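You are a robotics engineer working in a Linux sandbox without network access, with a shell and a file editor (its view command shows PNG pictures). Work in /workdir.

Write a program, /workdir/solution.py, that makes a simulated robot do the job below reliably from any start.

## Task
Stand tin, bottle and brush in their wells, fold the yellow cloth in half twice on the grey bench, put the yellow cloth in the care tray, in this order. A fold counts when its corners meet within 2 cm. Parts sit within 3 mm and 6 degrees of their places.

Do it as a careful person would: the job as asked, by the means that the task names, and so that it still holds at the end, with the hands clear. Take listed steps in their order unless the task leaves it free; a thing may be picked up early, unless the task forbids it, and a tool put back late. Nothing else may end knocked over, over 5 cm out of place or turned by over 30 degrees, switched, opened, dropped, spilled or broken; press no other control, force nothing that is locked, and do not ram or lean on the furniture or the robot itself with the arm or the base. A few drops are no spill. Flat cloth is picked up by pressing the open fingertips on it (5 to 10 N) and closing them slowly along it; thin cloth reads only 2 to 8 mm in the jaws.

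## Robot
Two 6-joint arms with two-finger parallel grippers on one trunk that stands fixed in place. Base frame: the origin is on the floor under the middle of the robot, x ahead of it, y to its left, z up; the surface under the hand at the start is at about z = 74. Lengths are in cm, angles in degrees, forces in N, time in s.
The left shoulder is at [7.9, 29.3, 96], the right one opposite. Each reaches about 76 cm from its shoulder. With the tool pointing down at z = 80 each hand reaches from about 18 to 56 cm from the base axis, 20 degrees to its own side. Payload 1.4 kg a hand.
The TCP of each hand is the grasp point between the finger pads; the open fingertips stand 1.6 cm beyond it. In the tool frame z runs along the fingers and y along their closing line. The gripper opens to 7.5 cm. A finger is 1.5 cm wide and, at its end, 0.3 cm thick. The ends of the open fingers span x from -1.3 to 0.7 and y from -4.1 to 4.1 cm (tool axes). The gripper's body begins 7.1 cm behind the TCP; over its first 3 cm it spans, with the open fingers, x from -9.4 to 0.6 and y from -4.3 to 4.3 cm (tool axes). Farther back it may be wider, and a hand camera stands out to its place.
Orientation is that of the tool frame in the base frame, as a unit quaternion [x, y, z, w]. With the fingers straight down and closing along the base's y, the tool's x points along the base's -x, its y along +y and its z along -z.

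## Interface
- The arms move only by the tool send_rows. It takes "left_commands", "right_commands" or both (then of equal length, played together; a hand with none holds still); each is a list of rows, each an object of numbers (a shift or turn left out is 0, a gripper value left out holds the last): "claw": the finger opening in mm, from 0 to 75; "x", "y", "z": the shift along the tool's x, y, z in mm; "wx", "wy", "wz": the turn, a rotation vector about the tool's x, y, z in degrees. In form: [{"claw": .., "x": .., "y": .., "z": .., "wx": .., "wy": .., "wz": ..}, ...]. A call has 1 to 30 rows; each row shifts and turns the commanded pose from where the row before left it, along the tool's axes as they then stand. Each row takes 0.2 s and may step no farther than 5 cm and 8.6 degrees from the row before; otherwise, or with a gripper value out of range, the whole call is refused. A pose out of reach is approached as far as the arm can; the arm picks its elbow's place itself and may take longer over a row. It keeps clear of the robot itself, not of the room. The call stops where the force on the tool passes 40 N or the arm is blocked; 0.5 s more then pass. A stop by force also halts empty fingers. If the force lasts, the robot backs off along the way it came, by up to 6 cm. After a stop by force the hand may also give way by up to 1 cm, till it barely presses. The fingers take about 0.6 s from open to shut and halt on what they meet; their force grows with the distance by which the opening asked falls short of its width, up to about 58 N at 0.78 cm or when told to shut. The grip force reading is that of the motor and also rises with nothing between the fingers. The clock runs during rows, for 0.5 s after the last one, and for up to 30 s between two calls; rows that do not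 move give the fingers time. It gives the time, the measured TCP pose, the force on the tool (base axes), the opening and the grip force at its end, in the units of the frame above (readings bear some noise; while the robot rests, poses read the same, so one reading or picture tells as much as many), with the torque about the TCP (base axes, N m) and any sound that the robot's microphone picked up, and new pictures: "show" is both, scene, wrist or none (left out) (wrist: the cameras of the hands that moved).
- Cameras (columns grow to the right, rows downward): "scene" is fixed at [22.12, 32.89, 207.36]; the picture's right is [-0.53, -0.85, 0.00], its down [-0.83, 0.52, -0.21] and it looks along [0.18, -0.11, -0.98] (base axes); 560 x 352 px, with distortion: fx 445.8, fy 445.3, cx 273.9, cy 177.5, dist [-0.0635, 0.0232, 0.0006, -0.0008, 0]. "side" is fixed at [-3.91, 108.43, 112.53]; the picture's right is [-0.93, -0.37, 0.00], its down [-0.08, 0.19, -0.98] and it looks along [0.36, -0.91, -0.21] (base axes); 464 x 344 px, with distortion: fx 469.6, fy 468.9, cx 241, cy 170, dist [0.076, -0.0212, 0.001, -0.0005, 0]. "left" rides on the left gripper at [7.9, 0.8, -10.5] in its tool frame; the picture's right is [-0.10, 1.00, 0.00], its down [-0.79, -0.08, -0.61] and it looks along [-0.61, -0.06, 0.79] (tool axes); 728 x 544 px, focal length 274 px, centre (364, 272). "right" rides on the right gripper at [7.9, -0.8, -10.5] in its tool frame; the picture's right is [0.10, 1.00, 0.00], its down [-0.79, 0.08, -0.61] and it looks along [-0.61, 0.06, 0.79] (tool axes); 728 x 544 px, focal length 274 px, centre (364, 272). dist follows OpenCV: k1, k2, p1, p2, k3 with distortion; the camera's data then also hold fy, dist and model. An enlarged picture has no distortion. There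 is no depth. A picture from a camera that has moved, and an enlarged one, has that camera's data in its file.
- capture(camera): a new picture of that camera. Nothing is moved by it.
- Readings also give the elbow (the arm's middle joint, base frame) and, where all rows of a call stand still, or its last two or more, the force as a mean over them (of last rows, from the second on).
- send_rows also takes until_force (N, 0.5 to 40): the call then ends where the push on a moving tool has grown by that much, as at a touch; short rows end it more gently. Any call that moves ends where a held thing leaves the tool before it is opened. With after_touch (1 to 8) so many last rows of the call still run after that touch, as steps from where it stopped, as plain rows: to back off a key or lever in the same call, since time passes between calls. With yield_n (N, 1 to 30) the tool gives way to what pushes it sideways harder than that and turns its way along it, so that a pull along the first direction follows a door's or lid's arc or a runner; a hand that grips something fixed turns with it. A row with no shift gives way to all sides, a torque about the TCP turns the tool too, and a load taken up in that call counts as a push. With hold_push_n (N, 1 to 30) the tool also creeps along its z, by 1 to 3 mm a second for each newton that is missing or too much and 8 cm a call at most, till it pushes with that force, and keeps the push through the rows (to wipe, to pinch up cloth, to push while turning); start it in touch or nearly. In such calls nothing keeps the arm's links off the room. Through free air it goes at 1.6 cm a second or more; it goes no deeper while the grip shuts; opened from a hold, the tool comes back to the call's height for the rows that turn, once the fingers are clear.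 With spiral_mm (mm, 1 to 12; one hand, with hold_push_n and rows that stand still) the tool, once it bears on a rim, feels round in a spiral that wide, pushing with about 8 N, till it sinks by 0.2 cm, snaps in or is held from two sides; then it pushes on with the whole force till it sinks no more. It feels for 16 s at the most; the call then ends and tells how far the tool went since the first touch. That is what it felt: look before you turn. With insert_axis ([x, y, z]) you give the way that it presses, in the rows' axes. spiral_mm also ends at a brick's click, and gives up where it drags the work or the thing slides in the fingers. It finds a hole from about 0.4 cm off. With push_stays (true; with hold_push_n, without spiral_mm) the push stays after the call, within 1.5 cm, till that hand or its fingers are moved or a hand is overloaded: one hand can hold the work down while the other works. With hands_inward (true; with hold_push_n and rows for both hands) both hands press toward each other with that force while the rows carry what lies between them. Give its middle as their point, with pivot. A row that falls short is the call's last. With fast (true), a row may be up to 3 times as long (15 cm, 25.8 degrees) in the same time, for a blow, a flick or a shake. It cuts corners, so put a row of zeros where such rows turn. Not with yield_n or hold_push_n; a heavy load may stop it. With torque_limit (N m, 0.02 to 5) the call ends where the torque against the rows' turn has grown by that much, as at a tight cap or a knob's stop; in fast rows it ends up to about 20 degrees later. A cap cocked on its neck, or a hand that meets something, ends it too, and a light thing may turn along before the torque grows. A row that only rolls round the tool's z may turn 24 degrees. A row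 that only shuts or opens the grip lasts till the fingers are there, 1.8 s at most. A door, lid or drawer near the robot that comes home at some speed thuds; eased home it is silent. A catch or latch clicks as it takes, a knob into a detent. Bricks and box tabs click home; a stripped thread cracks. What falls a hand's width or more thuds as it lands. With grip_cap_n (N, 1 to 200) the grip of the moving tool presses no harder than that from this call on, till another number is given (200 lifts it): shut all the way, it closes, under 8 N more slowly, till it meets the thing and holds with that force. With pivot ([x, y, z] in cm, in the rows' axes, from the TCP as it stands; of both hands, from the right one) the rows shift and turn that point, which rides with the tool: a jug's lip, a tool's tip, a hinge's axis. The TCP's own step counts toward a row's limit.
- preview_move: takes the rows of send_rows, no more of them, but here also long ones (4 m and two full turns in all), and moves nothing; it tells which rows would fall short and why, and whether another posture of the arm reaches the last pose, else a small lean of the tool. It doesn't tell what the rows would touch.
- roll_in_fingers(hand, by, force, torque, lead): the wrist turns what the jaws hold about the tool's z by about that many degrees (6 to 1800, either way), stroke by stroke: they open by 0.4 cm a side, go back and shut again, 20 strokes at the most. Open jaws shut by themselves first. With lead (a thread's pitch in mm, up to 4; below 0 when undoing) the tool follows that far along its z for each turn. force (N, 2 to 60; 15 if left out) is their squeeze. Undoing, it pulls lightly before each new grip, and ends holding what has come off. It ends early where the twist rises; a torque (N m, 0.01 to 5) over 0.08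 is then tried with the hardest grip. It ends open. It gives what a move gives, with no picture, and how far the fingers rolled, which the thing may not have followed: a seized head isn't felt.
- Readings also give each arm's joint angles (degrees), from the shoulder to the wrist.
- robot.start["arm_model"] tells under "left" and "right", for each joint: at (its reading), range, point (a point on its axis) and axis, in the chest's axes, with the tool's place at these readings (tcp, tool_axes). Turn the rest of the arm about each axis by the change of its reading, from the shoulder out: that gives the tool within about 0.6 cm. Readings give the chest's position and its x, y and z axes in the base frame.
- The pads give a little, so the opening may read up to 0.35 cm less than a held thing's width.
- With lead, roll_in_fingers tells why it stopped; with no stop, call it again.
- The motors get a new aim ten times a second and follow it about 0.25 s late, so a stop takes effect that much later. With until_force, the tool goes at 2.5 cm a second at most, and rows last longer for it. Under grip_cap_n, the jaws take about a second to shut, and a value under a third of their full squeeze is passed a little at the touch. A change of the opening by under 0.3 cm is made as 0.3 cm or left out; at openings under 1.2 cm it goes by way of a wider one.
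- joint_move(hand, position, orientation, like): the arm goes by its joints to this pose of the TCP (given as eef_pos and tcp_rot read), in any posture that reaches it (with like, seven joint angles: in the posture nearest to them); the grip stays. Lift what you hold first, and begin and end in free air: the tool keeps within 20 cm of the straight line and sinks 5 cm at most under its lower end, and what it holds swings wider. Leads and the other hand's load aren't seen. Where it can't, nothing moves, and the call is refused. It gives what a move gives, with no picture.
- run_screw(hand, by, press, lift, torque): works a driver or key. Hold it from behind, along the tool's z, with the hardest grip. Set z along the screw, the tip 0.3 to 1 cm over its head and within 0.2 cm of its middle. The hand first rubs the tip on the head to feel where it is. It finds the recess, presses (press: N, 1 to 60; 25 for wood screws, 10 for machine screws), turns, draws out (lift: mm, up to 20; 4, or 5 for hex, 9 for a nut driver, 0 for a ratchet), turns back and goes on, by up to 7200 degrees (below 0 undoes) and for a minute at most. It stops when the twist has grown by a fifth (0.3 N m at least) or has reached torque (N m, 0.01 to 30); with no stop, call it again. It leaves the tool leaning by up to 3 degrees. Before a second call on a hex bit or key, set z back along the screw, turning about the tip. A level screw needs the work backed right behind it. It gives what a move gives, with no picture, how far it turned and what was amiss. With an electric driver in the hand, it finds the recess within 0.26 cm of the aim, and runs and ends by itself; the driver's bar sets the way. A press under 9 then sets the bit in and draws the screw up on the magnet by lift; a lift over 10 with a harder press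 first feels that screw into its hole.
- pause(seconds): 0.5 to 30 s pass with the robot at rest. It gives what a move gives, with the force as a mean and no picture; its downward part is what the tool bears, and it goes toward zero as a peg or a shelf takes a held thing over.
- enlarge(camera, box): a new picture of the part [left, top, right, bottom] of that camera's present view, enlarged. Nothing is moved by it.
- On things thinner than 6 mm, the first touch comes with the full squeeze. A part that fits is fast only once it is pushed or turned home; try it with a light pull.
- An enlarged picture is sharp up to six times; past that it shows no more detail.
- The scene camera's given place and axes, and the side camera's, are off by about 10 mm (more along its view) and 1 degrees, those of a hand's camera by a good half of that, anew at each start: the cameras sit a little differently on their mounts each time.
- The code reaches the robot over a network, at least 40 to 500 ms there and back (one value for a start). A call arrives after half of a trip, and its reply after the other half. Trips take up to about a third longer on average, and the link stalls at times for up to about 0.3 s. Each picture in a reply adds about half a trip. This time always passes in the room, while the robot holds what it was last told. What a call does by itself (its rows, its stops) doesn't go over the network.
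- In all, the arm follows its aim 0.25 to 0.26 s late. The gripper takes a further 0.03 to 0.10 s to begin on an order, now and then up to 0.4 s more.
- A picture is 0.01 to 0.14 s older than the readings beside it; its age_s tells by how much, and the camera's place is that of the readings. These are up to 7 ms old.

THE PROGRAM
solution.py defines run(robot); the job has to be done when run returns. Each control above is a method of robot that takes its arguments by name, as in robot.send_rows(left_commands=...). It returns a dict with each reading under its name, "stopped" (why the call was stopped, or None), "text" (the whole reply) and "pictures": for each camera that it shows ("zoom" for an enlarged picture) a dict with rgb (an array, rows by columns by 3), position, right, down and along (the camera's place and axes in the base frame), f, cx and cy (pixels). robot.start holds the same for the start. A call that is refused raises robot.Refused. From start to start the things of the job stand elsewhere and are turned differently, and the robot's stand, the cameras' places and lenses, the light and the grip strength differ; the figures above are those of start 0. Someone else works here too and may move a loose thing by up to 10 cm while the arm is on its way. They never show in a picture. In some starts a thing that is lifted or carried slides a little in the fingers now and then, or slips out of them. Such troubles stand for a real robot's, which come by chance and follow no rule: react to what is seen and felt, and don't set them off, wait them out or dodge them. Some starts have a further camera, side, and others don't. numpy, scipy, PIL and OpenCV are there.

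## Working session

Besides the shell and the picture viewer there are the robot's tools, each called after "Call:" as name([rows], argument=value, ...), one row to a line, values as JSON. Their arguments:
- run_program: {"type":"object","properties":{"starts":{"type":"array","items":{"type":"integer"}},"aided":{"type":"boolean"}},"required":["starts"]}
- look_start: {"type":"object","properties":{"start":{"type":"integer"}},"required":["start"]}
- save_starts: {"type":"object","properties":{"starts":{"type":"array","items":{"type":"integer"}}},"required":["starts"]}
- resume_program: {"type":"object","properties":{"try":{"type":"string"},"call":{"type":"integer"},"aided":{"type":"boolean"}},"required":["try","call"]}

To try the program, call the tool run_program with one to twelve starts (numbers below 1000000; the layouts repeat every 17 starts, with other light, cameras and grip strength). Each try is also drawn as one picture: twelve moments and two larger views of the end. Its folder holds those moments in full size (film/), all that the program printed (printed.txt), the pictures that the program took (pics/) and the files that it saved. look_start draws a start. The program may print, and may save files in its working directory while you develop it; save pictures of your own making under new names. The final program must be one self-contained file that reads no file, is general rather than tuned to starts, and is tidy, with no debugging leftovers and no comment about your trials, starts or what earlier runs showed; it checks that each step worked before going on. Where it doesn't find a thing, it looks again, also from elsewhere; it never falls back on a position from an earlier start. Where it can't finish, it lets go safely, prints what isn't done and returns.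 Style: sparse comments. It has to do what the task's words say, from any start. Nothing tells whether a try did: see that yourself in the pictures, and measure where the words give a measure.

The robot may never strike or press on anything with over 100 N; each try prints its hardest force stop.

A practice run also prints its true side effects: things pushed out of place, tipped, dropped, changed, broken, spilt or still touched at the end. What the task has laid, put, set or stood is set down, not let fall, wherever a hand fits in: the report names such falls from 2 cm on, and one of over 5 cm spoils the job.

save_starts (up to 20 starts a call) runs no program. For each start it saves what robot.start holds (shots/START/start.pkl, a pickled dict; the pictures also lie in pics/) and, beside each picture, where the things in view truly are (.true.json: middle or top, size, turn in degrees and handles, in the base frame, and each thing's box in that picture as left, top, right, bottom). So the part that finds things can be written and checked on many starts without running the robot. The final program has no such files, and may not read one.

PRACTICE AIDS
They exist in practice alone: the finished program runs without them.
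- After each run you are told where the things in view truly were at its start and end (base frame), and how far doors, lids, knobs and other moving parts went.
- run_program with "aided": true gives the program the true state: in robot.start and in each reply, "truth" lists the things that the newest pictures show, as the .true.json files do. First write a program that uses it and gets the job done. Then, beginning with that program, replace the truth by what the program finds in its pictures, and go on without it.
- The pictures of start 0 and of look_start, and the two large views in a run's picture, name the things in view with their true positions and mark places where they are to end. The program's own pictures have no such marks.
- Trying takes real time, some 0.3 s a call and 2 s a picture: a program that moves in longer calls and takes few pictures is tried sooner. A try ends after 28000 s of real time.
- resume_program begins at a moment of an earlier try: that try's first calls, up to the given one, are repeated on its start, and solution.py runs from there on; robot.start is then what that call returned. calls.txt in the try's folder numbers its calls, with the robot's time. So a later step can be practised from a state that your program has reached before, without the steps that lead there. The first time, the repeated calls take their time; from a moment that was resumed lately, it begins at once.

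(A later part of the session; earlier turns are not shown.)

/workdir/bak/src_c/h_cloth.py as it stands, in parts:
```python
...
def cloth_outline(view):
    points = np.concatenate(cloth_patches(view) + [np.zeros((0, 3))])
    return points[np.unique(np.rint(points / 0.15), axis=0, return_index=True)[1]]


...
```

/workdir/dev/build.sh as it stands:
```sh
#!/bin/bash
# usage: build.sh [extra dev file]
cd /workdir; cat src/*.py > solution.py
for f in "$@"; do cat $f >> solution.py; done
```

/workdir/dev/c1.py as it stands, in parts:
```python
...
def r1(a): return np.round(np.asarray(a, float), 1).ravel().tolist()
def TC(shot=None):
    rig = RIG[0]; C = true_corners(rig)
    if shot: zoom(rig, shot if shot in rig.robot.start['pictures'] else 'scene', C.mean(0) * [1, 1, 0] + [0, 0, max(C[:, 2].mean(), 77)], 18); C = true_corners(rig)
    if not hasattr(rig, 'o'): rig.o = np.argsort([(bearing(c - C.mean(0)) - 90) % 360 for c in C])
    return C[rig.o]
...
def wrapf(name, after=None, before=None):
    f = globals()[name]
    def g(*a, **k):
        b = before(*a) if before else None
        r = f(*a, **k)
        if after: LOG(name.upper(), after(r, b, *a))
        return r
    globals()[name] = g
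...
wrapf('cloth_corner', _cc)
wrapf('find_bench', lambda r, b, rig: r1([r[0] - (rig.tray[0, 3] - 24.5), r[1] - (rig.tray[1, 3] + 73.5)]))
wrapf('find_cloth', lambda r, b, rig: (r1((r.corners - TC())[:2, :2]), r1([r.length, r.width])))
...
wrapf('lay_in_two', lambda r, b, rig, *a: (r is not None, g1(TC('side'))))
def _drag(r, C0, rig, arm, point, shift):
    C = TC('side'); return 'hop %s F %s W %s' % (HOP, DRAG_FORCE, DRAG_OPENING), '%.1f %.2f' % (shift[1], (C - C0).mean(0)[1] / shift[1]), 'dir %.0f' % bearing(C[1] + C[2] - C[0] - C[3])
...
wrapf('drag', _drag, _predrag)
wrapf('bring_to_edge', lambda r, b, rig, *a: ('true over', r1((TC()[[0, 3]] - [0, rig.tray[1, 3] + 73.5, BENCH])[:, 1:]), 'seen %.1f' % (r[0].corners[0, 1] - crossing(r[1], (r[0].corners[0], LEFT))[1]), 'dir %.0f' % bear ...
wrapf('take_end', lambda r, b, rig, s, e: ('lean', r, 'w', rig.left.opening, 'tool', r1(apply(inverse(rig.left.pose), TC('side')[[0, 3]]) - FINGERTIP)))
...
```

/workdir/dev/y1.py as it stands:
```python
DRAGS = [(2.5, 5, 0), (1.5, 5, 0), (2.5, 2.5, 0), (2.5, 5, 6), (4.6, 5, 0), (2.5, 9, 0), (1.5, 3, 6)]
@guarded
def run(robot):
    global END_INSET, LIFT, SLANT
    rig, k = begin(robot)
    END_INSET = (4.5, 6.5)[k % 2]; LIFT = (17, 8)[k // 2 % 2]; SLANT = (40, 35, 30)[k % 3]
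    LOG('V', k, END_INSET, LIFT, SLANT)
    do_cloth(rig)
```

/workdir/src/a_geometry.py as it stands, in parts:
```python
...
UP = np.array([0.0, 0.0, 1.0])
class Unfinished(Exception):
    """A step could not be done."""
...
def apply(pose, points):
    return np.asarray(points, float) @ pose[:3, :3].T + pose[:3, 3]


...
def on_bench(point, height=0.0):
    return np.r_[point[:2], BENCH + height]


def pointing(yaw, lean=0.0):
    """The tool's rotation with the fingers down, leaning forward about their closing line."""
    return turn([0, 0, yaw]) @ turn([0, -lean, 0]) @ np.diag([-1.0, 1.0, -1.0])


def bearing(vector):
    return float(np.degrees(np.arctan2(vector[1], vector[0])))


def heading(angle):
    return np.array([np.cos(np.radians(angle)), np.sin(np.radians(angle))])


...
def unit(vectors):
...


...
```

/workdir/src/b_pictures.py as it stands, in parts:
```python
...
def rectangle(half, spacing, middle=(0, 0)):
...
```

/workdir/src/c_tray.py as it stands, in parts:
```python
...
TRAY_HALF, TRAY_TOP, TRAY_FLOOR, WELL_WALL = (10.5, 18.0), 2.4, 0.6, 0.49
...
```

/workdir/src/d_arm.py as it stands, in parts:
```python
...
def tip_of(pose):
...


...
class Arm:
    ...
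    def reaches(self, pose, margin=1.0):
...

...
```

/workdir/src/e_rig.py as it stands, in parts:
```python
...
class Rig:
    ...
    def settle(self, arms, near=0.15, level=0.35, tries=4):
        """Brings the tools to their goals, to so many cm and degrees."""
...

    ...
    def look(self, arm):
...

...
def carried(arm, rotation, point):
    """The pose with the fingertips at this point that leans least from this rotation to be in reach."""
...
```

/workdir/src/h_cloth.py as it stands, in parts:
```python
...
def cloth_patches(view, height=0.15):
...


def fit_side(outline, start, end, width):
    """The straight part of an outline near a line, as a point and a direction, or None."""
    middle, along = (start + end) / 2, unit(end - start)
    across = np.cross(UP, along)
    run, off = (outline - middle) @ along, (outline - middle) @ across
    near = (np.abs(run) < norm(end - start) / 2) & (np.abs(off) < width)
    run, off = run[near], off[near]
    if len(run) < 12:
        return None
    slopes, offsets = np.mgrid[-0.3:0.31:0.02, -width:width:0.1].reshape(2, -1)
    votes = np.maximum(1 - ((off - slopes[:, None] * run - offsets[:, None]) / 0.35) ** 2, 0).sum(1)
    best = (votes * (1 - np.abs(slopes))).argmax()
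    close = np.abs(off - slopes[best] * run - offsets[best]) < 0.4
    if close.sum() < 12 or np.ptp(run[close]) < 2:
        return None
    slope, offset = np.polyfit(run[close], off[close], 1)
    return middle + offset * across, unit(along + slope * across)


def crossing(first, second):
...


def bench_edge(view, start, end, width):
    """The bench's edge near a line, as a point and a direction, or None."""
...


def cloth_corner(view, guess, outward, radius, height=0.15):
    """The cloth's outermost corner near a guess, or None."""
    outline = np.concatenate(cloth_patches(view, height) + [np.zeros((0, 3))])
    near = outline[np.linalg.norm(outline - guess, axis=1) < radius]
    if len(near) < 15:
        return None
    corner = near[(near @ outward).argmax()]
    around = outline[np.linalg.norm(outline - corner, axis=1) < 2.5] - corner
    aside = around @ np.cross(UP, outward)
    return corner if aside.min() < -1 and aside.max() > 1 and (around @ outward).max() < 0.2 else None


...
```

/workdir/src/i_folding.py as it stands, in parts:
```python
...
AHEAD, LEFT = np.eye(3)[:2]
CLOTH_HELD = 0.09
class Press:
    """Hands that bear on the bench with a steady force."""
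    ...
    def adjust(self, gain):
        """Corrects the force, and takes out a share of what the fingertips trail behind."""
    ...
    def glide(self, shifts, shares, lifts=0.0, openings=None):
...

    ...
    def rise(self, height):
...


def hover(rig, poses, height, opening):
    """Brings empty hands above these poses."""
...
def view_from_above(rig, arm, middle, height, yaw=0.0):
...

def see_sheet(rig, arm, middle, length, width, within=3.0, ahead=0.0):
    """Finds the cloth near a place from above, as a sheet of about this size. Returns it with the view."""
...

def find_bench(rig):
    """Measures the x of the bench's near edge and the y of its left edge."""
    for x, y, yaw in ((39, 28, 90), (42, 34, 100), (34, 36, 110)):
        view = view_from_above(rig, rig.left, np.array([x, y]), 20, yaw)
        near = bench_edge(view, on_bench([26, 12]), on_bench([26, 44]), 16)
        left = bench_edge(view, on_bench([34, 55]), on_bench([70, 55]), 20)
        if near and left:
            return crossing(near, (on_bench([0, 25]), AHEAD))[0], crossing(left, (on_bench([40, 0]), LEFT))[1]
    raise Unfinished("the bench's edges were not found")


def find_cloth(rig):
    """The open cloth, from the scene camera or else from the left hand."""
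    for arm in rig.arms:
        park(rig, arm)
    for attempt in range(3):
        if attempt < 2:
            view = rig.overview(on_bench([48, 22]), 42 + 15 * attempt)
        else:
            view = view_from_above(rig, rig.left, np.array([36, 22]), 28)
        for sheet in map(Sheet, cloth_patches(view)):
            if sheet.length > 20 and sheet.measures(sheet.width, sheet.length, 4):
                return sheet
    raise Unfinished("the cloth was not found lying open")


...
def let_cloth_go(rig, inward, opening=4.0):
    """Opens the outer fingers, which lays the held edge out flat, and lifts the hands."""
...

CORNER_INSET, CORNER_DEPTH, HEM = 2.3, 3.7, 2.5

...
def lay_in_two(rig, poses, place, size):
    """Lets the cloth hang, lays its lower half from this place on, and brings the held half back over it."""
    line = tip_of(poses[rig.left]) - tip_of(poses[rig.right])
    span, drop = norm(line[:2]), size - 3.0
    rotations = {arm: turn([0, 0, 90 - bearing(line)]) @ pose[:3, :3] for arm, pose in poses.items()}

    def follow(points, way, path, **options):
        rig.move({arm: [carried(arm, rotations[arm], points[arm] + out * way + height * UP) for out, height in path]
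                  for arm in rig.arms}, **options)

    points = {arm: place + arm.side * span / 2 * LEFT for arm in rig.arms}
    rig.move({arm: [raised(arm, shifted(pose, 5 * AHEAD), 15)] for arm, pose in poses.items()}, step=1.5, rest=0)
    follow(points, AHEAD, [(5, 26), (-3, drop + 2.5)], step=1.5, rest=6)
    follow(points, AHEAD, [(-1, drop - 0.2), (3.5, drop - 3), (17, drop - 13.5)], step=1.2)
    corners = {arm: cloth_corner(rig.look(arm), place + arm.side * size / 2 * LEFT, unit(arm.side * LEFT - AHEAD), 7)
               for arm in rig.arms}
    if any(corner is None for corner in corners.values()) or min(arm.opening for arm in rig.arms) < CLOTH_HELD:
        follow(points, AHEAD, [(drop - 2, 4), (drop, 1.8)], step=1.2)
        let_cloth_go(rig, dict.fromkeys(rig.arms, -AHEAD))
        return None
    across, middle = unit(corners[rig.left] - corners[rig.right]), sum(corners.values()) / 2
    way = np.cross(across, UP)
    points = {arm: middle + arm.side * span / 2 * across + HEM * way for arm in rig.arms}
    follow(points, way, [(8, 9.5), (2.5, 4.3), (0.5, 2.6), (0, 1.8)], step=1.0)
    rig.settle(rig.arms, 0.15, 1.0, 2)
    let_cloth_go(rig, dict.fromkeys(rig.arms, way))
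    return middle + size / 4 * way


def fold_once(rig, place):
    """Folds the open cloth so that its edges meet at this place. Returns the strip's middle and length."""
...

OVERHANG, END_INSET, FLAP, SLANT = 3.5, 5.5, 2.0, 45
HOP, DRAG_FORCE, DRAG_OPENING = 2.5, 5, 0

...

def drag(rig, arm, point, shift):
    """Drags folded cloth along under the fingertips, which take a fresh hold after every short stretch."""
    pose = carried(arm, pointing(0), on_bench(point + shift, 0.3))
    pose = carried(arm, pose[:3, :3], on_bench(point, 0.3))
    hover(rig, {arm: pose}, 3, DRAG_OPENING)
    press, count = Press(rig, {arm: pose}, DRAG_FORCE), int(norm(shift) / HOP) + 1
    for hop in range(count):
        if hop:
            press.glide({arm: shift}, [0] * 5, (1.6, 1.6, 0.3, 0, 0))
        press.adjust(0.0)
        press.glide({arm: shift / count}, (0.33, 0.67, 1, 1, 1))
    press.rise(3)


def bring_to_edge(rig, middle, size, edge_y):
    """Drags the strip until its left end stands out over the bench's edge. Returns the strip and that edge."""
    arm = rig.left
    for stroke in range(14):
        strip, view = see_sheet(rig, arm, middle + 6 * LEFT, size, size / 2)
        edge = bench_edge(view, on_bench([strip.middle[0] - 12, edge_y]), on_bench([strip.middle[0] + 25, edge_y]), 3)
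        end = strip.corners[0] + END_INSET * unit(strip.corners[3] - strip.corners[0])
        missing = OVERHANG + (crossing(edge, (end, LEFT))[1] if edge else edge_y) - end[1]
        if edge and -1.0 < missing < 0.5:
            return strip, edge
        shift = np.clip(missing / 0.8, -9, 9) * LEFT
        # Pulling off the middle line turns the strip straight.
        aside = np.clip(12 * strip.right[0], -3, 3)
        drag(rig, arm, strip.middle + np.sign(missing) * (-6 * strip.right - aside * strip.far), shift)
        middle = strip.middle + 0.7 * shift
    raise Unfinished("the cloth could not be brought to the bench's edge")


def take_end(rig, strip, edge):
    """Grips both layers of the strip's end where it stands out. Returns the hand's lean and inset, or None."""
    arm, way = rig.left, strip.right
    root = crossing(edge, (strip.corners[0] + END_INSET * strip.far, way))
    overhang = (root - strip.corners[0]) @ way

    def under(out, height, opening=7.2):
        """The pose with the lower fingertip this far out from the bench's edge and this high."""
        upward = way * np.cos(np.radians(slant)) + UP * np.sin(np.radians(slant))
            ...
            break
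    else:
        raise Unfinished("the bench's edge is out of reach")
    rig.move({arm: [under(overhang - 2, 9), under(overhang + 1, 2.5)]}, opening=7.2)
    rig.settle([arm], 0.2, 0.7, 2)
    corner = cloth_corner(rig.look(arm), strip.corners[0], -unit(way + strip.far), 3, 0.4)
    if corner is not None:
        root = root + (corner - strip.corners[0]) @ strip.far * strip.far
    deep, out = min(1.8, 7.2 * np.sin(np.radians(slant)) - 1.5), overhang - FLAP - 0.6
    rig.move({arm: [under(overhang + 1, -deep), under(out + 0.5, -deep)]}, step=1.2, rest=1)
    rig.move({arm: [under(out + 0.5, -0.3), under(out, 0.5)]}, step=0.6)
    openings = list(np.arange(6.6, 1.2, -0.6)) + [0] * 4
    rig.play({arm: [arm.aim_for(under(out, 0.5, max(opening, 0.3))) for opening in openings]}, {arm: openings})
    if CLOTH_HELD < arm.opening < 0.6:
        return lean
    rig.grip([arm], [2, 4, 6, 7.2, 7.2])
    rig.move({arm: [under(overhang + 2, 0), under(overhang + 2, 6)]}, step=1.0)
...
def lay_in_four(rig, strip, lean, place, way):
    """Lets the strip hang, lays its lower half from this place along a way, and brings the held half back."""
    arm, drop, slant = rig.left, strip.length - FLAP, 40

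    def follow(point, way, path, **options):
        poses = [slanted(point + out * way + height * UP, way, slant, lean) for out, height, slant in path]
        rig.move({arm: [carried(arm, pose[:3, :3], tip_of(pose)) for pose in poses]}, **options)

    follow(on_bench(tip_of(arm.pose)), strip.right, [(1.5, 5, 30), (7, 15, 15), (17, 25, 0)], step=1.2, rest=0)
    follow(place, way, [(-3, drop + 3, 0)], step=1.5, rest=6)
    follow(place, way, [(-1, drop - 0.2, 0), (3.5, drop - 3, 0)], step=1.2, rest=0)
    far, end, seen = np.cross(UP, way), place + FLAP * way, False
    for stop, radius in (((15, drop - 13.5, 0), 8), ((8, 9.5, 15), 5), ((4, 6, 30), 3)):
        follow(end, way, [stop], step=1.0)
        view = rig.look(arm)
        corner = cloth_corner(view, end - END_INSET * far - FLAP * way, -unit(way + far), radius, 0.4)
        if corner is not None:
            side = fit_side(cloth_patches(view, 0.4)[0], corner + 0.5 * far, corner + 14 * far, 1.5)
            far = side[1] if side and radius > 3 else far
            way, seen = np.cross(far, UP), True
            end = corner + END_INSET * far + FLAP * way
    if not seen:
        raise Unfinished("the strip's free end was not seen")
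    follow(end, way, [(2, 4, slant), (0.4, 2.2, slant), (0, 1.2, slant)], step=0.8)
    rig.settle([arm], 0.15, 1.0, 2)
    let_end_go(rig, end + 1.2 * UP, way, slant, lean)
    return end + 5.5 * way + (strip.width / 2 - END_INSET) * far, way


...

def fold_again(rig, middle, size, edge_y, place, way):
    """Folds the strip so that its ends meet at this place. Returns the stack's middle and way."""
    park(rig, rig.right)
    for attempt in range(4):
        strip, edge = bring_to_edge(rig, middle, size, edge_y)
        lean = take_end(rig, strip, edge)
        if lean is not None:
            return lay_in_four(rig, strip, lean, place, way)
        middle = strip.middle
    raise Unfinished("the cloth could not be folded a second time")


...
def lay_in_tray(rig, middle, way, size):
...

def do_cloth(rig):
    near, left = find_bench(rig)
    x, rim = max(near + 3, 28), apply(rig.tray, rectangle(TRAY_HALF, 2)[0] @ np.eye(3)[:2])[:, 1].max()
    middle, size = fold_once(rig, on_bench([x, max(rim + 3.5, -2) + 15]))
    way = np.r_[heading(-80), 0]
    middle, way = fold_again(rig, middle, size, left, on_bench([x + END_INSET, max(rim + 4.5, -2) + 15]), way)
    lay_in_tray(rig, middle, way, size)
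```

View /workdir/t.png

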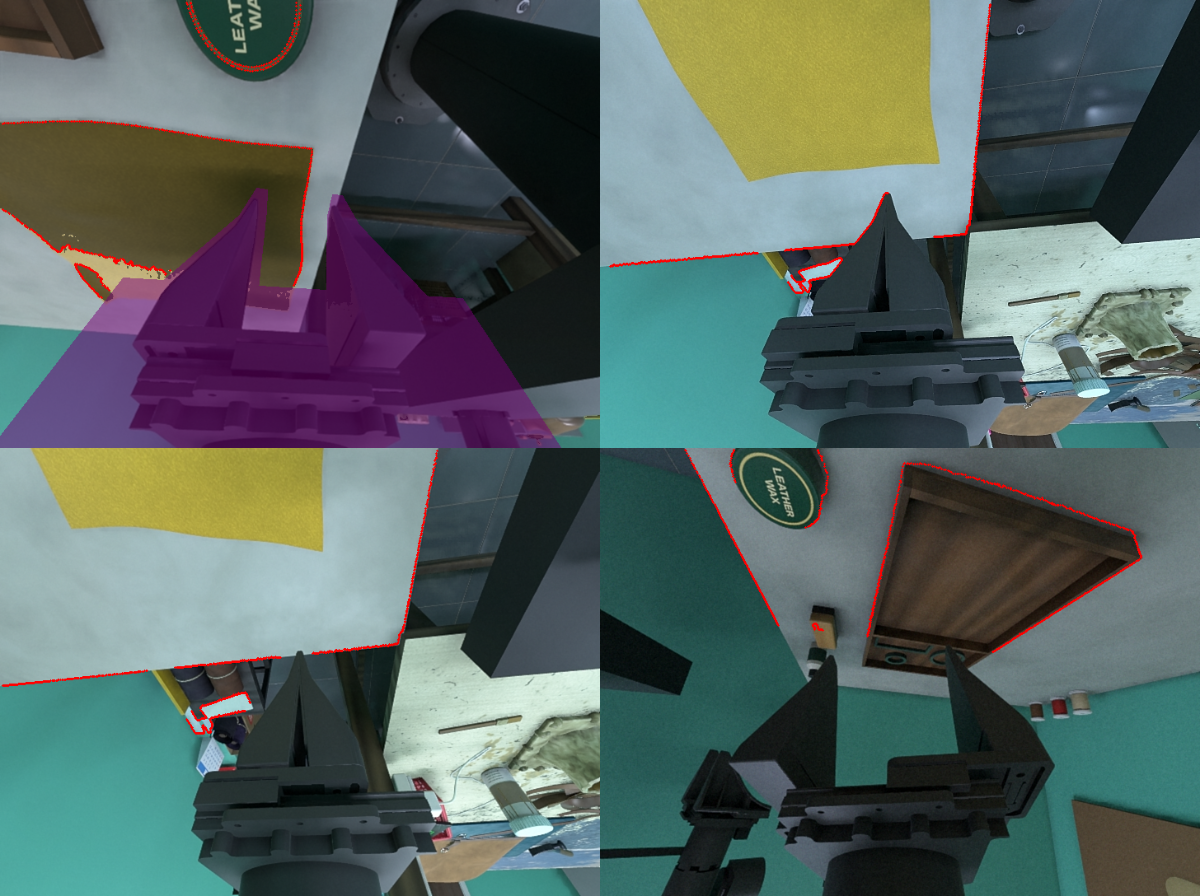

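```bash
cd /workdir; python3 - <<'E'
p='src/h_cloth.py'; s=open(p).read()
s=s.replace('''    outline = np.concatenate(cloth_patches(view, height) + [np.zeros((0, 3))])
    near =''','''    outline = cloth_outline(view, height)
    near =''')
s=s.replace('''def fit_side(''','''def cloth_outline(view, height=0.15):
    return (cloth_patches(view, height) + [np.zeros((0, 3))])[0]


def fit_side(''',1)
open(p,'w').write(s)
p='src/i_folding.py'; s=open(p).read()
a=s.index("def find_bench"); b=s.index("def find_cloth")
s=s[:a]+'''def find_near_edge(rig):
    """The x of the bench's near edge."""
    for x, y, yaw in ((39, 30, -75), (42, 38, -85), (38, 20, -65)):
        view = view_from_above(rig, rig.left, np.array([x, y]), 14, yaw)
        edge = bench_edge(view, on_bench([26, y - 18]), on_bench([26, y + 12]), 16)
        if edge:
            return edge[0][0]
    raise Unfinished("the bench's near edge was not found")


'''+s[b:]
a=s.index("    follow(points, AHEAD, [(-1, drop - 0.2)"); b=s.index("    rig.settle(rig.arms, 0.15, 1.0, 2)")
s=s[:a]+'''    follow(points, AHEAD, [(-1, drop - 0.2), (3.5, drop - 3), (15.5, drop - 13.5)], step=1.2, rest=0)
    corners = {arm: place + arm.side * size / 2 * LEFT for arm in rig.arms}
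    way, seen = AHEAD, set()
    for stop, radius in (((10, 10.5), 7), ((5, 6.8), 3)):
        follow(points, way, [stop], step=1.0)
        for arm in rig.arms:
            corner = cloth_corner(rig.look(arm), corners[arm], unit(arm.side * LEFT - AHEAD), radius if arm in seen else 7)
            if corner is not None:
                corners[arm] = corner
                seen.add(arm)
        across, middle = unit(corners[rig.left] - corners[rig.right]), sum(corners.values()) / 2
        way = np.cross(across, UP)
        points = {arm: middle + arm.side * span / 2 * across + HEM[arm.name] * way for arm in rig.arms}
    if len(seen) < 2 or min(arm.opening for arm in rig.arms) < CLOTH_HELD:
        follow(points, AHEAD, [(15, 11), (drop - 5, 4), (drop - 2.5, 1.8)], step=1.2)
        let_cloth_go(rig, dict.fromkeys(rig.arms, -AHEAD))
        return None
    follow(points, way, [(2.5, 4.3), (0.5, 2.6), (0, 1.8)], step=1.0)
'''+s[b:]
s=s.replace("CORNER_INSET, CORNER_DEPTH, HEM = 2.3, 3.7, 2.5",'CORNER_INSET, CORNER_DEPTH, HEM = 2.3, 3.7, {"left": 2.75, "right": 2.15}')
s=s.replace("OVERHANG, END_INSET, FLAP, SLANT = 3.5, 5.5, 2.0, 45\nHOP, DRAG_FORCE, DRAG_OPENING = 2.5, 5, 0","OVERHANG, END_INSET, FLAP, SLANT = 2.5, 5.5, 1.6, 45\nDRAG_FORCE, DRAG_LEAN = 5, 0")
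a=s.index("def drag("); b=s.index("def take_end")
s=s[:a]+'''def drag(rig, strip, point, way, distance):
    """Drags the strip under the fingertips until its left end has gone so far, or they have slid up to an end."""
    arm, line = rig.left, strip.corners[[0, 3]]
    pose = carried(arm, pointing(0, DRAG_LEAN), on_bench(point + min(3 * distance, 20) * way, 0.3))
    pose = carried(arm, pose[:3, :3], on_bench(point, 0.3))
    hover(rig, {arm: pose}, 3, 0)
    press, gone, first = Press(rig, {arm: pose}, DRAG_FORCE), 0.0, None
    if way[1] < 0:
        press.glide({arm: 2 * distance * way}, np.r_[np.linspace(0.1, 1, 10), 1, 1])
    for step in range(12 * (way[1] > 0)):
        side = fit_side(cloth_outline(rig.look(arm), 0.4), *(line + (gone + 1) * way), 3)
        end = None if side is None else crossing(side, (point, way))
        first = end if first is None else first
        if end is None and (step > 2 or distance < 6):
            break
        if end is not None:
            gone = (end - first) @ way
            if gone > distance - 0.2 or (end - tip_of(arm.pose)) @ way < 4.5:
                break
        press.adjust(0.0)
        press.glide({arm: np.clip((distance - gone) / 0.7, 0.7, 4.5) * way}, (0.2, 0.4, 0.6, 0.8, 1, 1))
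    press.rise(3)
    return strip.middle + gone * way


def bring_to_edge(rig, middle, size):
    """Drags the strip until its left end stands out over the bench's edge. Returns the strip and that edge."""
    arm, x, length, edge = rig.left, middle[0], None, None
    for stroke in range(12):
        strip, view = see_sheet(rig, arm, middle + 7 * LEFT, size, size / 2, 4.0)
        y, doubt = (55, 20) if edge is None else (edge[0][1], 4)
        edge = bench_edge(view, on_bench([x - 10, y]), on_bench([x + 28, y]), doubt)
        if edge is None:
            middle = strip.middle + 4 * LEFT
            continue
        # An end that droops is out of sight; the other end then tells where it is.
        length = strip.length if length is None else length
        end = strip.corners[0] + END_INSET * unit(strip.corners[3] - strip.corners[0])
        missing = OVERHANG + crossing(edge, (end, LEFT))[1] - end[1] - max(length - strip.length - 0.7, 0)
        if -0.7 < missing < 0.6:
            return strip, edge
        way = np.sign(missing) * unit(LEFT + np.clip((x - strip.middle[0]) / 5, -0.3, 0.3) * (missing > 2) * AHEAD)
        # Pulling beside the middle turns the strip straight.
        aside = np.sign(missing) * np.clip(-25 * strip.right[0], -3, 3) * strip.far
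        lead = 1 if missing < 0 else np.clip(8 - 2 * missing, -1, 5)
        middle = drag(rig, strip, strip.middle + lead * way + aside, way, abs(missing))
    raise Unfinished("the cloth could not be brought to the bench's edge")


'''+s[b:]
s=s.replace("overhang - FLAP - 0.6","max(overhang - FLAP - 0.4, 0.5)")
s=s.replace("side = fit_side(cloth_patches(view, 0.4)[0], corner","side = fit_side(cloth_outline(view, 0.4), corner")
s=s.replace("def fold_again(rig, middle, size, edge_y, place, way):","def fold_again(rig, middle, size, place, way):").replace("bring_to_edge(rig, middle, size, edge_y)","bring_to_edge(rig, middle, size)")
a=s.index("def do_cloth")
s=s[:a]+'''def do_cloth(rig):
    x = max(find_near_edge(rig) + 4.5, 28)
    rim = apply(rig.tray, rectangle(TRAY_HALF, 2)[0] @ np.eye(3)[:2])[:, 1].max()
    # The first fold lies as far to the left as the right arm reaches.
    foot = rig.right.foot
    y = max(rim + 3.5, foot[1] + np.sqrt(max(55.5 ** 2 - (x + 15 - foot[0]) ** 2, 900)) - CORNER_INSET)
    middle, size = fold_once(rig, on_bench([x, y + 15]))
    way = np.r_[heading(-80), 0]
    middle, way = fold_again(rig, middle, size, on_bench([x + END_INSET - 1, max(rim + 4.5, -2) + 15]), way)
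    lay_in_tray(rig, middle, way, size)
'''
open(p,'w').write(s)
p='dev/c1.py'; s=open(p).read()
s=s.replace("wrapf('find_bench', lambda r, b, rig: r1([r[0] - (rig.tray[0, 3] - 24.5), r[1] - (rig.tray[1, 3] + 73.5)]))","wrapf('find_near_edge', lambda r, b, rig: r1(r - (rig.tray[0, 3] - 24.5)))")
a=s.index("def _drag"); b=s.index("wrapf('bring_to_edge'")
s=s[:a]+'''def _drag(r, b, rig, strip, point, way, distance):
    C0, n0 = b; C = TC('side'); went = (tip_of(rig.left.pose) - point) @ way
    return 'F %s L %s' % (DRAG_FORCE, DRAG_LEAN), 'want %.1f seen %.1f went %.1f' % (distance, (r - strip.middle) @ way, went), 'got', r1((C - C0).mean(0)[:2]), 'way %.0f' % bearing(way), 'aside %.1f' % ((point - strip.middle) @ strip.far), 'dir %.0f' % bearing(C[1] + C[2] - C[0] - C[3]), rig.robot.n - n0
def _predrag(rig, *a):
    global DRAG_LEAN, DRAG_FORCE
    if DRAGS: rig.nd = getattr(rig, 'nd', rig.k) + 1; DRAG_FORCE, DRAG_LEAN = DRAGS[rig.nd % len(DRAGS)]
    return TC(), rig.robot.n
DRAGS = []
wrapf('drag', _drag, _predrag)
'''+s[b:]
open(p,'w').write(s)
E
sed -i 's/^DRAGS = .*/DRAGS = []/' dev/y1.py; dev/build.sh dev/dbg.py dev/c1.py dev/y1.py; python3 -c "import solution"
```

```text
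(no output)
```

Call:
run_program(starts=[1,3,4,6,9,14,13,8], aided=true)

```text
start 1: the program ran to its end; ended at 230 s after 179 calls; force stops 0; side effects: none; picture: runs/034_start1/film.png
truly, at the start (base frame, cm): green wax tin middle [38.7, -9.0, 75.2], turned -86.0 degrees; wooden polishing brush middle [40.3, -30.0, 75.4], turned 2.0 degrees; leather cream bottle middle [38.3, -39.3, 77.4], turned -66.0 degrees; yellow cloth middle [53.2, 15.3, 74.1], its own corners [[37.3, 30.7, 74.1], [37.8, 0.5, 74.1], [68.2, 0.4, 74.1], [67.6, 30.7, 74.1]], 100% lying open; grey bench top [73.7, -9.7, 74.0], turned -90.0 degrees; care tray top [57.5, -17.0, 74.6], turned -90.0 degrees; wooden care tray middle [57.5, -24.2, 75.2], turned -90.0 degrees
truly, at the end (base frame, cm): green wax tin middle [38.7, -9.0, 75.2], turned -86.0 degrees; wooden polishing brush middle [40.3, -30.0, 75.4], turned 2.0 degrees; leather cream bottle middle [38.3, -39.3, 77.4], turned -66.0 degrees; yellow cloth middle [42.7, 30.7, 74.2], its own corners [[47.2, 47.0, 74.2], [28.5, 24.9, 72.6], [28.4, 24.7, 71.8], [48.5, 46.5, 74.1]], 53% lying open; grey bench top [73.7, -9.7, 74.0], turned -90.0 degrees; care tray top [57.5, -17.0, 74.6], turned -90.0 degrees; wooden care tray middle [57.5, -24.2, 75.2], turned -90.0 degrees

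start 3: the program ran to its end; ended at 259 s after 187 calls; force stops 0; side effects: none; picture: runs/034_start3/film.png
truly, at the start (base frame, cm): green wax tin middle [37.1, -15.5, 75.2], turned -101.0 degrees; wooden polishing brush middle [39.1, -28.6, 75.4], turned -126.0 degrees; leather cream bottle middle [42.6, -36.1, 77.4], turned -73.0 degrees; yellow cloth middle [54.0, 18.8, 74.1], its own corners [[37.0, 33.1, 74.1], [39.7, 2.9, 74.1], [70.0, 5.0, 74.1], [67.3, 35.2, 74.1]], 100% lying open; grey bench top [73.7, -9.7, 74.0], turned -90.0 degrees; care tray top [57.5, -17.0, 74.6], turned -90.0 degrees; wooden care tray middle [57.5, -24.2, 75.2], turned -90.0 degrees
truly, at the end (base frame, cm): green wax tin middle [37.1, -15.5, 75.2], turned -101.0 degrees; wooden polishing brush middle [39.1, -28.6, 75.4], turned -126.0 degrees; leather cream bottle middle [42.6, -36.1, 77.4], turned -73.0 degrees; yellow cloth middle [40.2, 29.8, 74.1], its own corners [[41.3, 46.4, 74.5], [29.6, 20.5, 70.2], [29.9, 20.3, 69.9], [42.1, 46.5, 74.1]], 51% lying open; grey bench top [73.7, -9.7, 74.0], turned -90.0 degrees; care tray top [57.5, -17.0, 74.6], turned -90.0 degrees; wooden care tray middle [57.5, -24.2, 75.2], turned -90.0 degrees

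start 4: the program ran to its end; ended at 259 s after 179 calls; force stops 0; side effects: none; picture: runs/034_start4/film.png
truly, at the start (base frame, cm): green wax tin middle [39.8, -11.7, 75.2], turned -80.0 degrees; wooden polishing brush middle [40.3, -25.4, 75.4], turned -136.0 degrees; leather cream bottle middle [42.4, -36.7, 77.4], turned -73.0 degrees; yellow cloth middle [53.2, 19.4, 74.1], its own corners [[37.5, 35.1, 74.1], [37.6, 4.8, 74.1], [67.9, 4.3, 74.1], [67.9, 34.5, 74.1]], 100% lying open; grey bench top [73.7, -9.7, 74.0], turned -90.0 degrees; care tray top [57.5, -17.0, 74.6], turned -90.0 degrees; wooden care tray middle [57.5, -24.2, 75.2], turned -90.0 degrees
truly, at the end (base frame, cm): green wax tin middle [39.8, -11.7, 75.2], turned -80.0 degrees; wooden polishing brush middle [40.3, -25.4, 75.4], turned -136.0 degrees; leather cream bottle middle [42.4, -36.7, 77.4], turned -73.0 degrees; yellow cloth middle [41.6, 29.1, 74.2], its own corners [[44.3, 45.5, 74.4], [28.7, 20.9, 72.1], [28.7, 20.7, 71.3], [44.9, 45.5, 74.1]], 52% lying open; grey bench top [73.7, -9.7, 74.0], turned -90.0 degrees; care tray top [57.5, -17.0, 74.6], turned -90.0 degrees; wooden care tray middle [57.5, -24.2, 75.2], turned -90.0 degrees

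start 6: the program ran to its end; ended at 264 s after 190 calls; force stops 0; side effects: none; picture: runs/034_start6/film.png
truly, at the start (base frame, cm): green wax tin middle [35.3, -5.2, 75.2], turned -113.0 degrees; wooden polishing brush middle [34.1, -18.5, 75.4], turned -114.0 degrees; leather cream bottle middle [36.0, -28.0, 77.4], turned -86.0 degrees; yellow cloth middle [53.0, 25.0, 74.1], its own corners [[33.6, 35.8, 74.1], [42.0, 6.7, 74.1], [71.3, 14.5, 74.1], [63.0, 43.6, 74.1]], 100% lying open; grey bench top [68.8, 0.3, 74.0], turned -90.0 degrees; care tray top [52.5, -7.0, 74.6], turned -90.0 degrees; wooden care tray middle [52.5, -14.2, 75.2], turned -90.0 degrees
truly, at the end (base frame, cm): green wax tin middle [35.3, -5.2, 75.2], turned -113.0 degrees; wooden polishing brush middle [34.1, -18.5, 75.4], turned -114.0 degrees; leather cream bottle middle [36.0, -28.0, 77.4], turned -86.0 degrees; yellow cloth middle [36.4, 39.7, 74.1], its own corners [[41.1, 55.7, 74.1], [24.4, 34.5, 69.7], [24.8, 34.4, 68.9], [42.4, 55.4, 74.1]], 51% lying open; grey bench top [68.8, 0.3, 74.0], turned -90.0 degrees; care tray top [52.5, -7.0, 74.6], turned -90.0 degrees

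start 9: the program ran to its end; ended at 138 s after 95 calls; force stops 0; side effects: ck cloth is still touched; picture: runs/034_start9/film.png
truly, at the start (base frame, cm): green wax tin middle [27.8, -16.7, 75.2], turned -108.0 degrees; wooden polishing brush middle [30.3, -30.4, 75.4], turned 147.0 degrees; leather cream bottle middle [28.3, -40.7, 77.4], turned -88.0 degrees; yellow cloth middle [46.8, 11.5, 74.1], its own corners [[34.3, 29.8, 74.1], [28.7, 0.1, 74.1], [58.5, -6.1, 74.1], [64.0, 23.6, 74.1]], 100% lying open; grey bench top [63.7, -14.7, 74.0], turned -90.0 degrees; care tray top [47.5, -22.0, 74.6], turned -90.0 degrees; wooden care tray middle [47.5, -29.2, 75.2], turned -90.0 degrees
truly, at the end (base frame, cm): green wax tin middle [27.8, -16.7, 75.2], turned -108.0 degrees; wooden polishing brush middle [30.3, -30.4, 75.4], turned 147.0 degrees; leather cream bottle middle [28.3, -40.7, 77.4], turned -88.0 degrees; yellow cloth middle [38.3, 18.0, 79.4], its own corners [[27.3, 30.1, 89.0], [36.4, 2.6, 89.5], [54.7, 8.4, 74.1], [43.1, 36.4, 74.1]], 68% lying open; grey bench top [63.7, -14.7, 74.0], turned -90.0 degrees; care tray top [47.5, -22.0, 74.6], turned -90.0 degrees; wooden care tray middle [47.5, -29.2, 75.2], turned -90.0 degrees; rolled leather strap middle [45.0, 15.3, 48.1], turned -90.0 degrees

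start 14: the program ran to its end; ended at 279 s after 176 calls; force stops 0; side effects: none; picture: runs/034_start14/film.png
truly, at the start (base frame, cm): green wax tin middle [34.4, -5.9, 75.2], turned -117.0 degrees; wooden polishing brush middle [36.1, -17.8, 75.4], turned -19.0 degrees; leather cream bottle middle [37.7, -32.2, 77.4], turned -96.0 degrees; yellow cloth middle [48.2, 19.6, 74.1], its own corners [[31.8, 34.5, 74.1], [33.3, 4.3, 74.1], [63.7, 5.2, 74.1], [62.1, 35.5, 74.1]], 100% lying open; grey bench top [68.7, -4.7, 74.0], turned -90.0 degrees; care tray top [52.5, -12.0, 74.6], turned -90.0 degrees; wooden care tray middle [52.5, -19.2, 75.2], turned -90.0 degrees
truly, at the end (base frame, cm): green wax tin middle [34.4, -5.9, 75.2], turned -117.0 degrees; wooden polishing brush middle [36.1, -17.8, 75.4], turned -19.0 degrees; leather cream bottle middle [37.7, -32.2, 77.4], turned -96.0 degrees; yellow cloth middle [36.8, 39.4, 74.2], its own corners [[39.5, 56.1, 74.1], [23.7, 31.6, 71.8], [23.8, 31.8, 71.0], [40.8, 55.7, 74.1]], 52% lying open; grey bench top [68.7, -4.7, 74.0], turned -90.0 degrees; care tray top [52.5, -12.0, 74.6], turned -90.0 degrees; wooden care tray middle [52.5, -19.2, 75.2], turned -90.0 degrees

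start 13: the program ran to its end; ended at 91 s after 69 calls; force stops 0; side effects: none; picture: runs/034_start13/film.png
truly, at the start (base frame, cm): green wax tin middle [22.8, -9.5, 75.2], turned -77.0 degrees; wooden polishing brush middle [25.7, -21.7, 75.4], turned -22.0 degrees; leather cream bottle middle [27.9, -33.0, 77.4], turned -72.0 degrees; yellow cloth middle [41.5, 23.7, 74.1], its own corners [[33.1, 44.2, 74.1], [21.5, 16.2, 74.1], [49.3, 4.1, 74.1], [60.9, 31.9, 74.1]], 100% lying open; grey bench top [58.7, -4.7, 74.0], turned -90.0 degrees; care tray top [42.5, -12.0, 74.6], turned -90.0 degrees; wooden care tray middle [42.5, -19.2, 75.2], turned -90.0 degrees
truly, at the end (base frame, cm): green wax tin middle [22.8, -9.5, 75.2], turned -77.0 degrees; wooden polishing brush middle [25.7, -21.7, 75.4], turned -22.0 degrees; leather cream bottle middle [27.9, -33.0, 77.4], turned -72.0 degrees; yellow cloth middle [41.4, 21.9, 74.2], its own corners [[28.7, 39.5, 74.1], [26.3, 9.7, 74.1], [52.1, 4.3, 74.1], [58.5, 33.9, 74.1]], 97% lying open; grey bench top [58.7, -4.7, 74.0], turned -90.0 degrees; care tray top [42.5, -12.0, 74.6], turned -90.0 degrees; wooden care tray middle [42.5, -19.2, 75.2], turned -90.0 degrees

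start 8: the program ran to its end; ended at 339 s after 217 calls; force stops 0; side effects: none; picture: runs/034_start8/film.png
truly, at the start (base frame, cm): green wax tin middle [38.9, -13.2, 75.2], turned -73.0 degrees; wooden polishing brush middle [37.7, -28.7, 75.4], turned -7.0 degrees; leather cream bottle middle [41.9, -38.1, 77.4], turned -104.0 degrees; yellow cloth middle [50.4, 15.3, 74.1], its own corners [[33.3, 29.5, 74.1], [36.2, -0.6, 74.1], [66.5, 1.6, 74.1], [63.7, 31.7, 74.1]], 100% lying open; grey bench top [73.7, -9.7, 74.0], turned -90.0 degrees; care tray top [57.5, -17.0, 74.6], turned -90.0 degrees; wooden care tray middle [57.5, -24.2, 75.2], turned -90.0 degrees
truly, at the end (base frame, cm): green wax tin middle [38.9, -13.2, 75.2], turned -73.0 degrees; wooden polishing brush middle [37.7, -28.7, 75.4], turned -7.0 degrees; leather cream bottle middle [41.9, -38.1, 77.4], turned -104.0 degrees; yellow cloth middle [41.3, 10.1, 74.6], its own corners [[31.9, 15.6, 74.1], [37.7, 11.8, 74.1], [33.5, 16.0, 74.1], [33.3, 16.2, 74.3]], 27% lying open; grey bench top [73.7, -9.7, 74.0], turned -90.0 degrees; care tray top [57.5, -17.0, 74.6], turned -90.0 degrees; wooden care tray middle [57.5, -24.2, 75.2], turned -90.0 degrees
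```

```bash
cd /workdir; ls; ls src dev runs | head -150; wc -l src/*.py
```

```text
bak
dev
insp.py
m_left0.png
m_left1.png
m_right0.png
m_right1.png
m_scene0.png
m_scene1.png
pics
runs
shots
solution.py
src
start0
t.png
t2.png
t3.png
dev:
IM.pkl
X.pkl
base.py
build.sh
c1.py
cal.pkl
cal2.pkl
cl0.py
cl1.py
cl2.py
cl3.py
cl4.py
cl5.py
cl6.py
cl7.py
cl8.py
dbg.py
fit0.py
last.py
ld.py
lib0.py
mont.py
obs0.pkl
p1.py
p2.py
pick.py
pnp0.py
psum.sh
sum.sh
t1.py
t10.py
t11.py
t12.py
t13.py
t14.py
t15.py
t16.py
t17.py
t18.py
t19.py
t2.py
t20.py
t21.py
t22.py
t23.py
t24.py
t25.py
t3.py
t4.py
t5.py
t6.py
t7.py
t8.py
t9.py
v1.py
v2.py
v3.py
v4.py
v5.py
v6.py
x1.py
x10.py
x11.py
x12.py
x13.py
x14.py
x15.py
x16.py
x2.py
x3.py
x4.py
x5.py
x6.py
x7.py
x8.py
x9.py
y1.py

runs:
002_start0
003_start0
004_start0
005_start0
006_start0
007_start0
007_start11
007_start13
007_start2
007_start6
007_start9
008_start0
008_start4
008_start9
009_start0
009_start9
010_start0
010_start12
010_start2
010_start4
011_start0
011_start1
011_start10
011_start11
011_start2
011_start3
011_start4
011_start5
011_start6
011_start7
011_start8
011_start9
012_start0
012_start1
012_start10
012_start11
012_start2
012_start3
012_start4
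012_start5
012_start6
012_start7
012_start8
012_start9
013_start0
013_start1
013_start10
013_start11
013_start2
013_start3
013_start4
013_start5
013_start6
013_start7
013_start8
013_start9
014_start0
014_start9
015_start0
015_start1
015_start10
015_start11
015_start2
015_start3
015_start4
015_start5
015_start6
015_start7
015_start8
015_start9
  101 src/a_geometry.py
  161 src/b_pictures.py
   73 src/c_tray.py
  204 src/d_arm.py
  198 src/e_rig.py
  120 src/f_parts.py
  265 src/g_handling.py
   87 src/h_cloth.py
  427 src/i_folding.py
 1636 total
```

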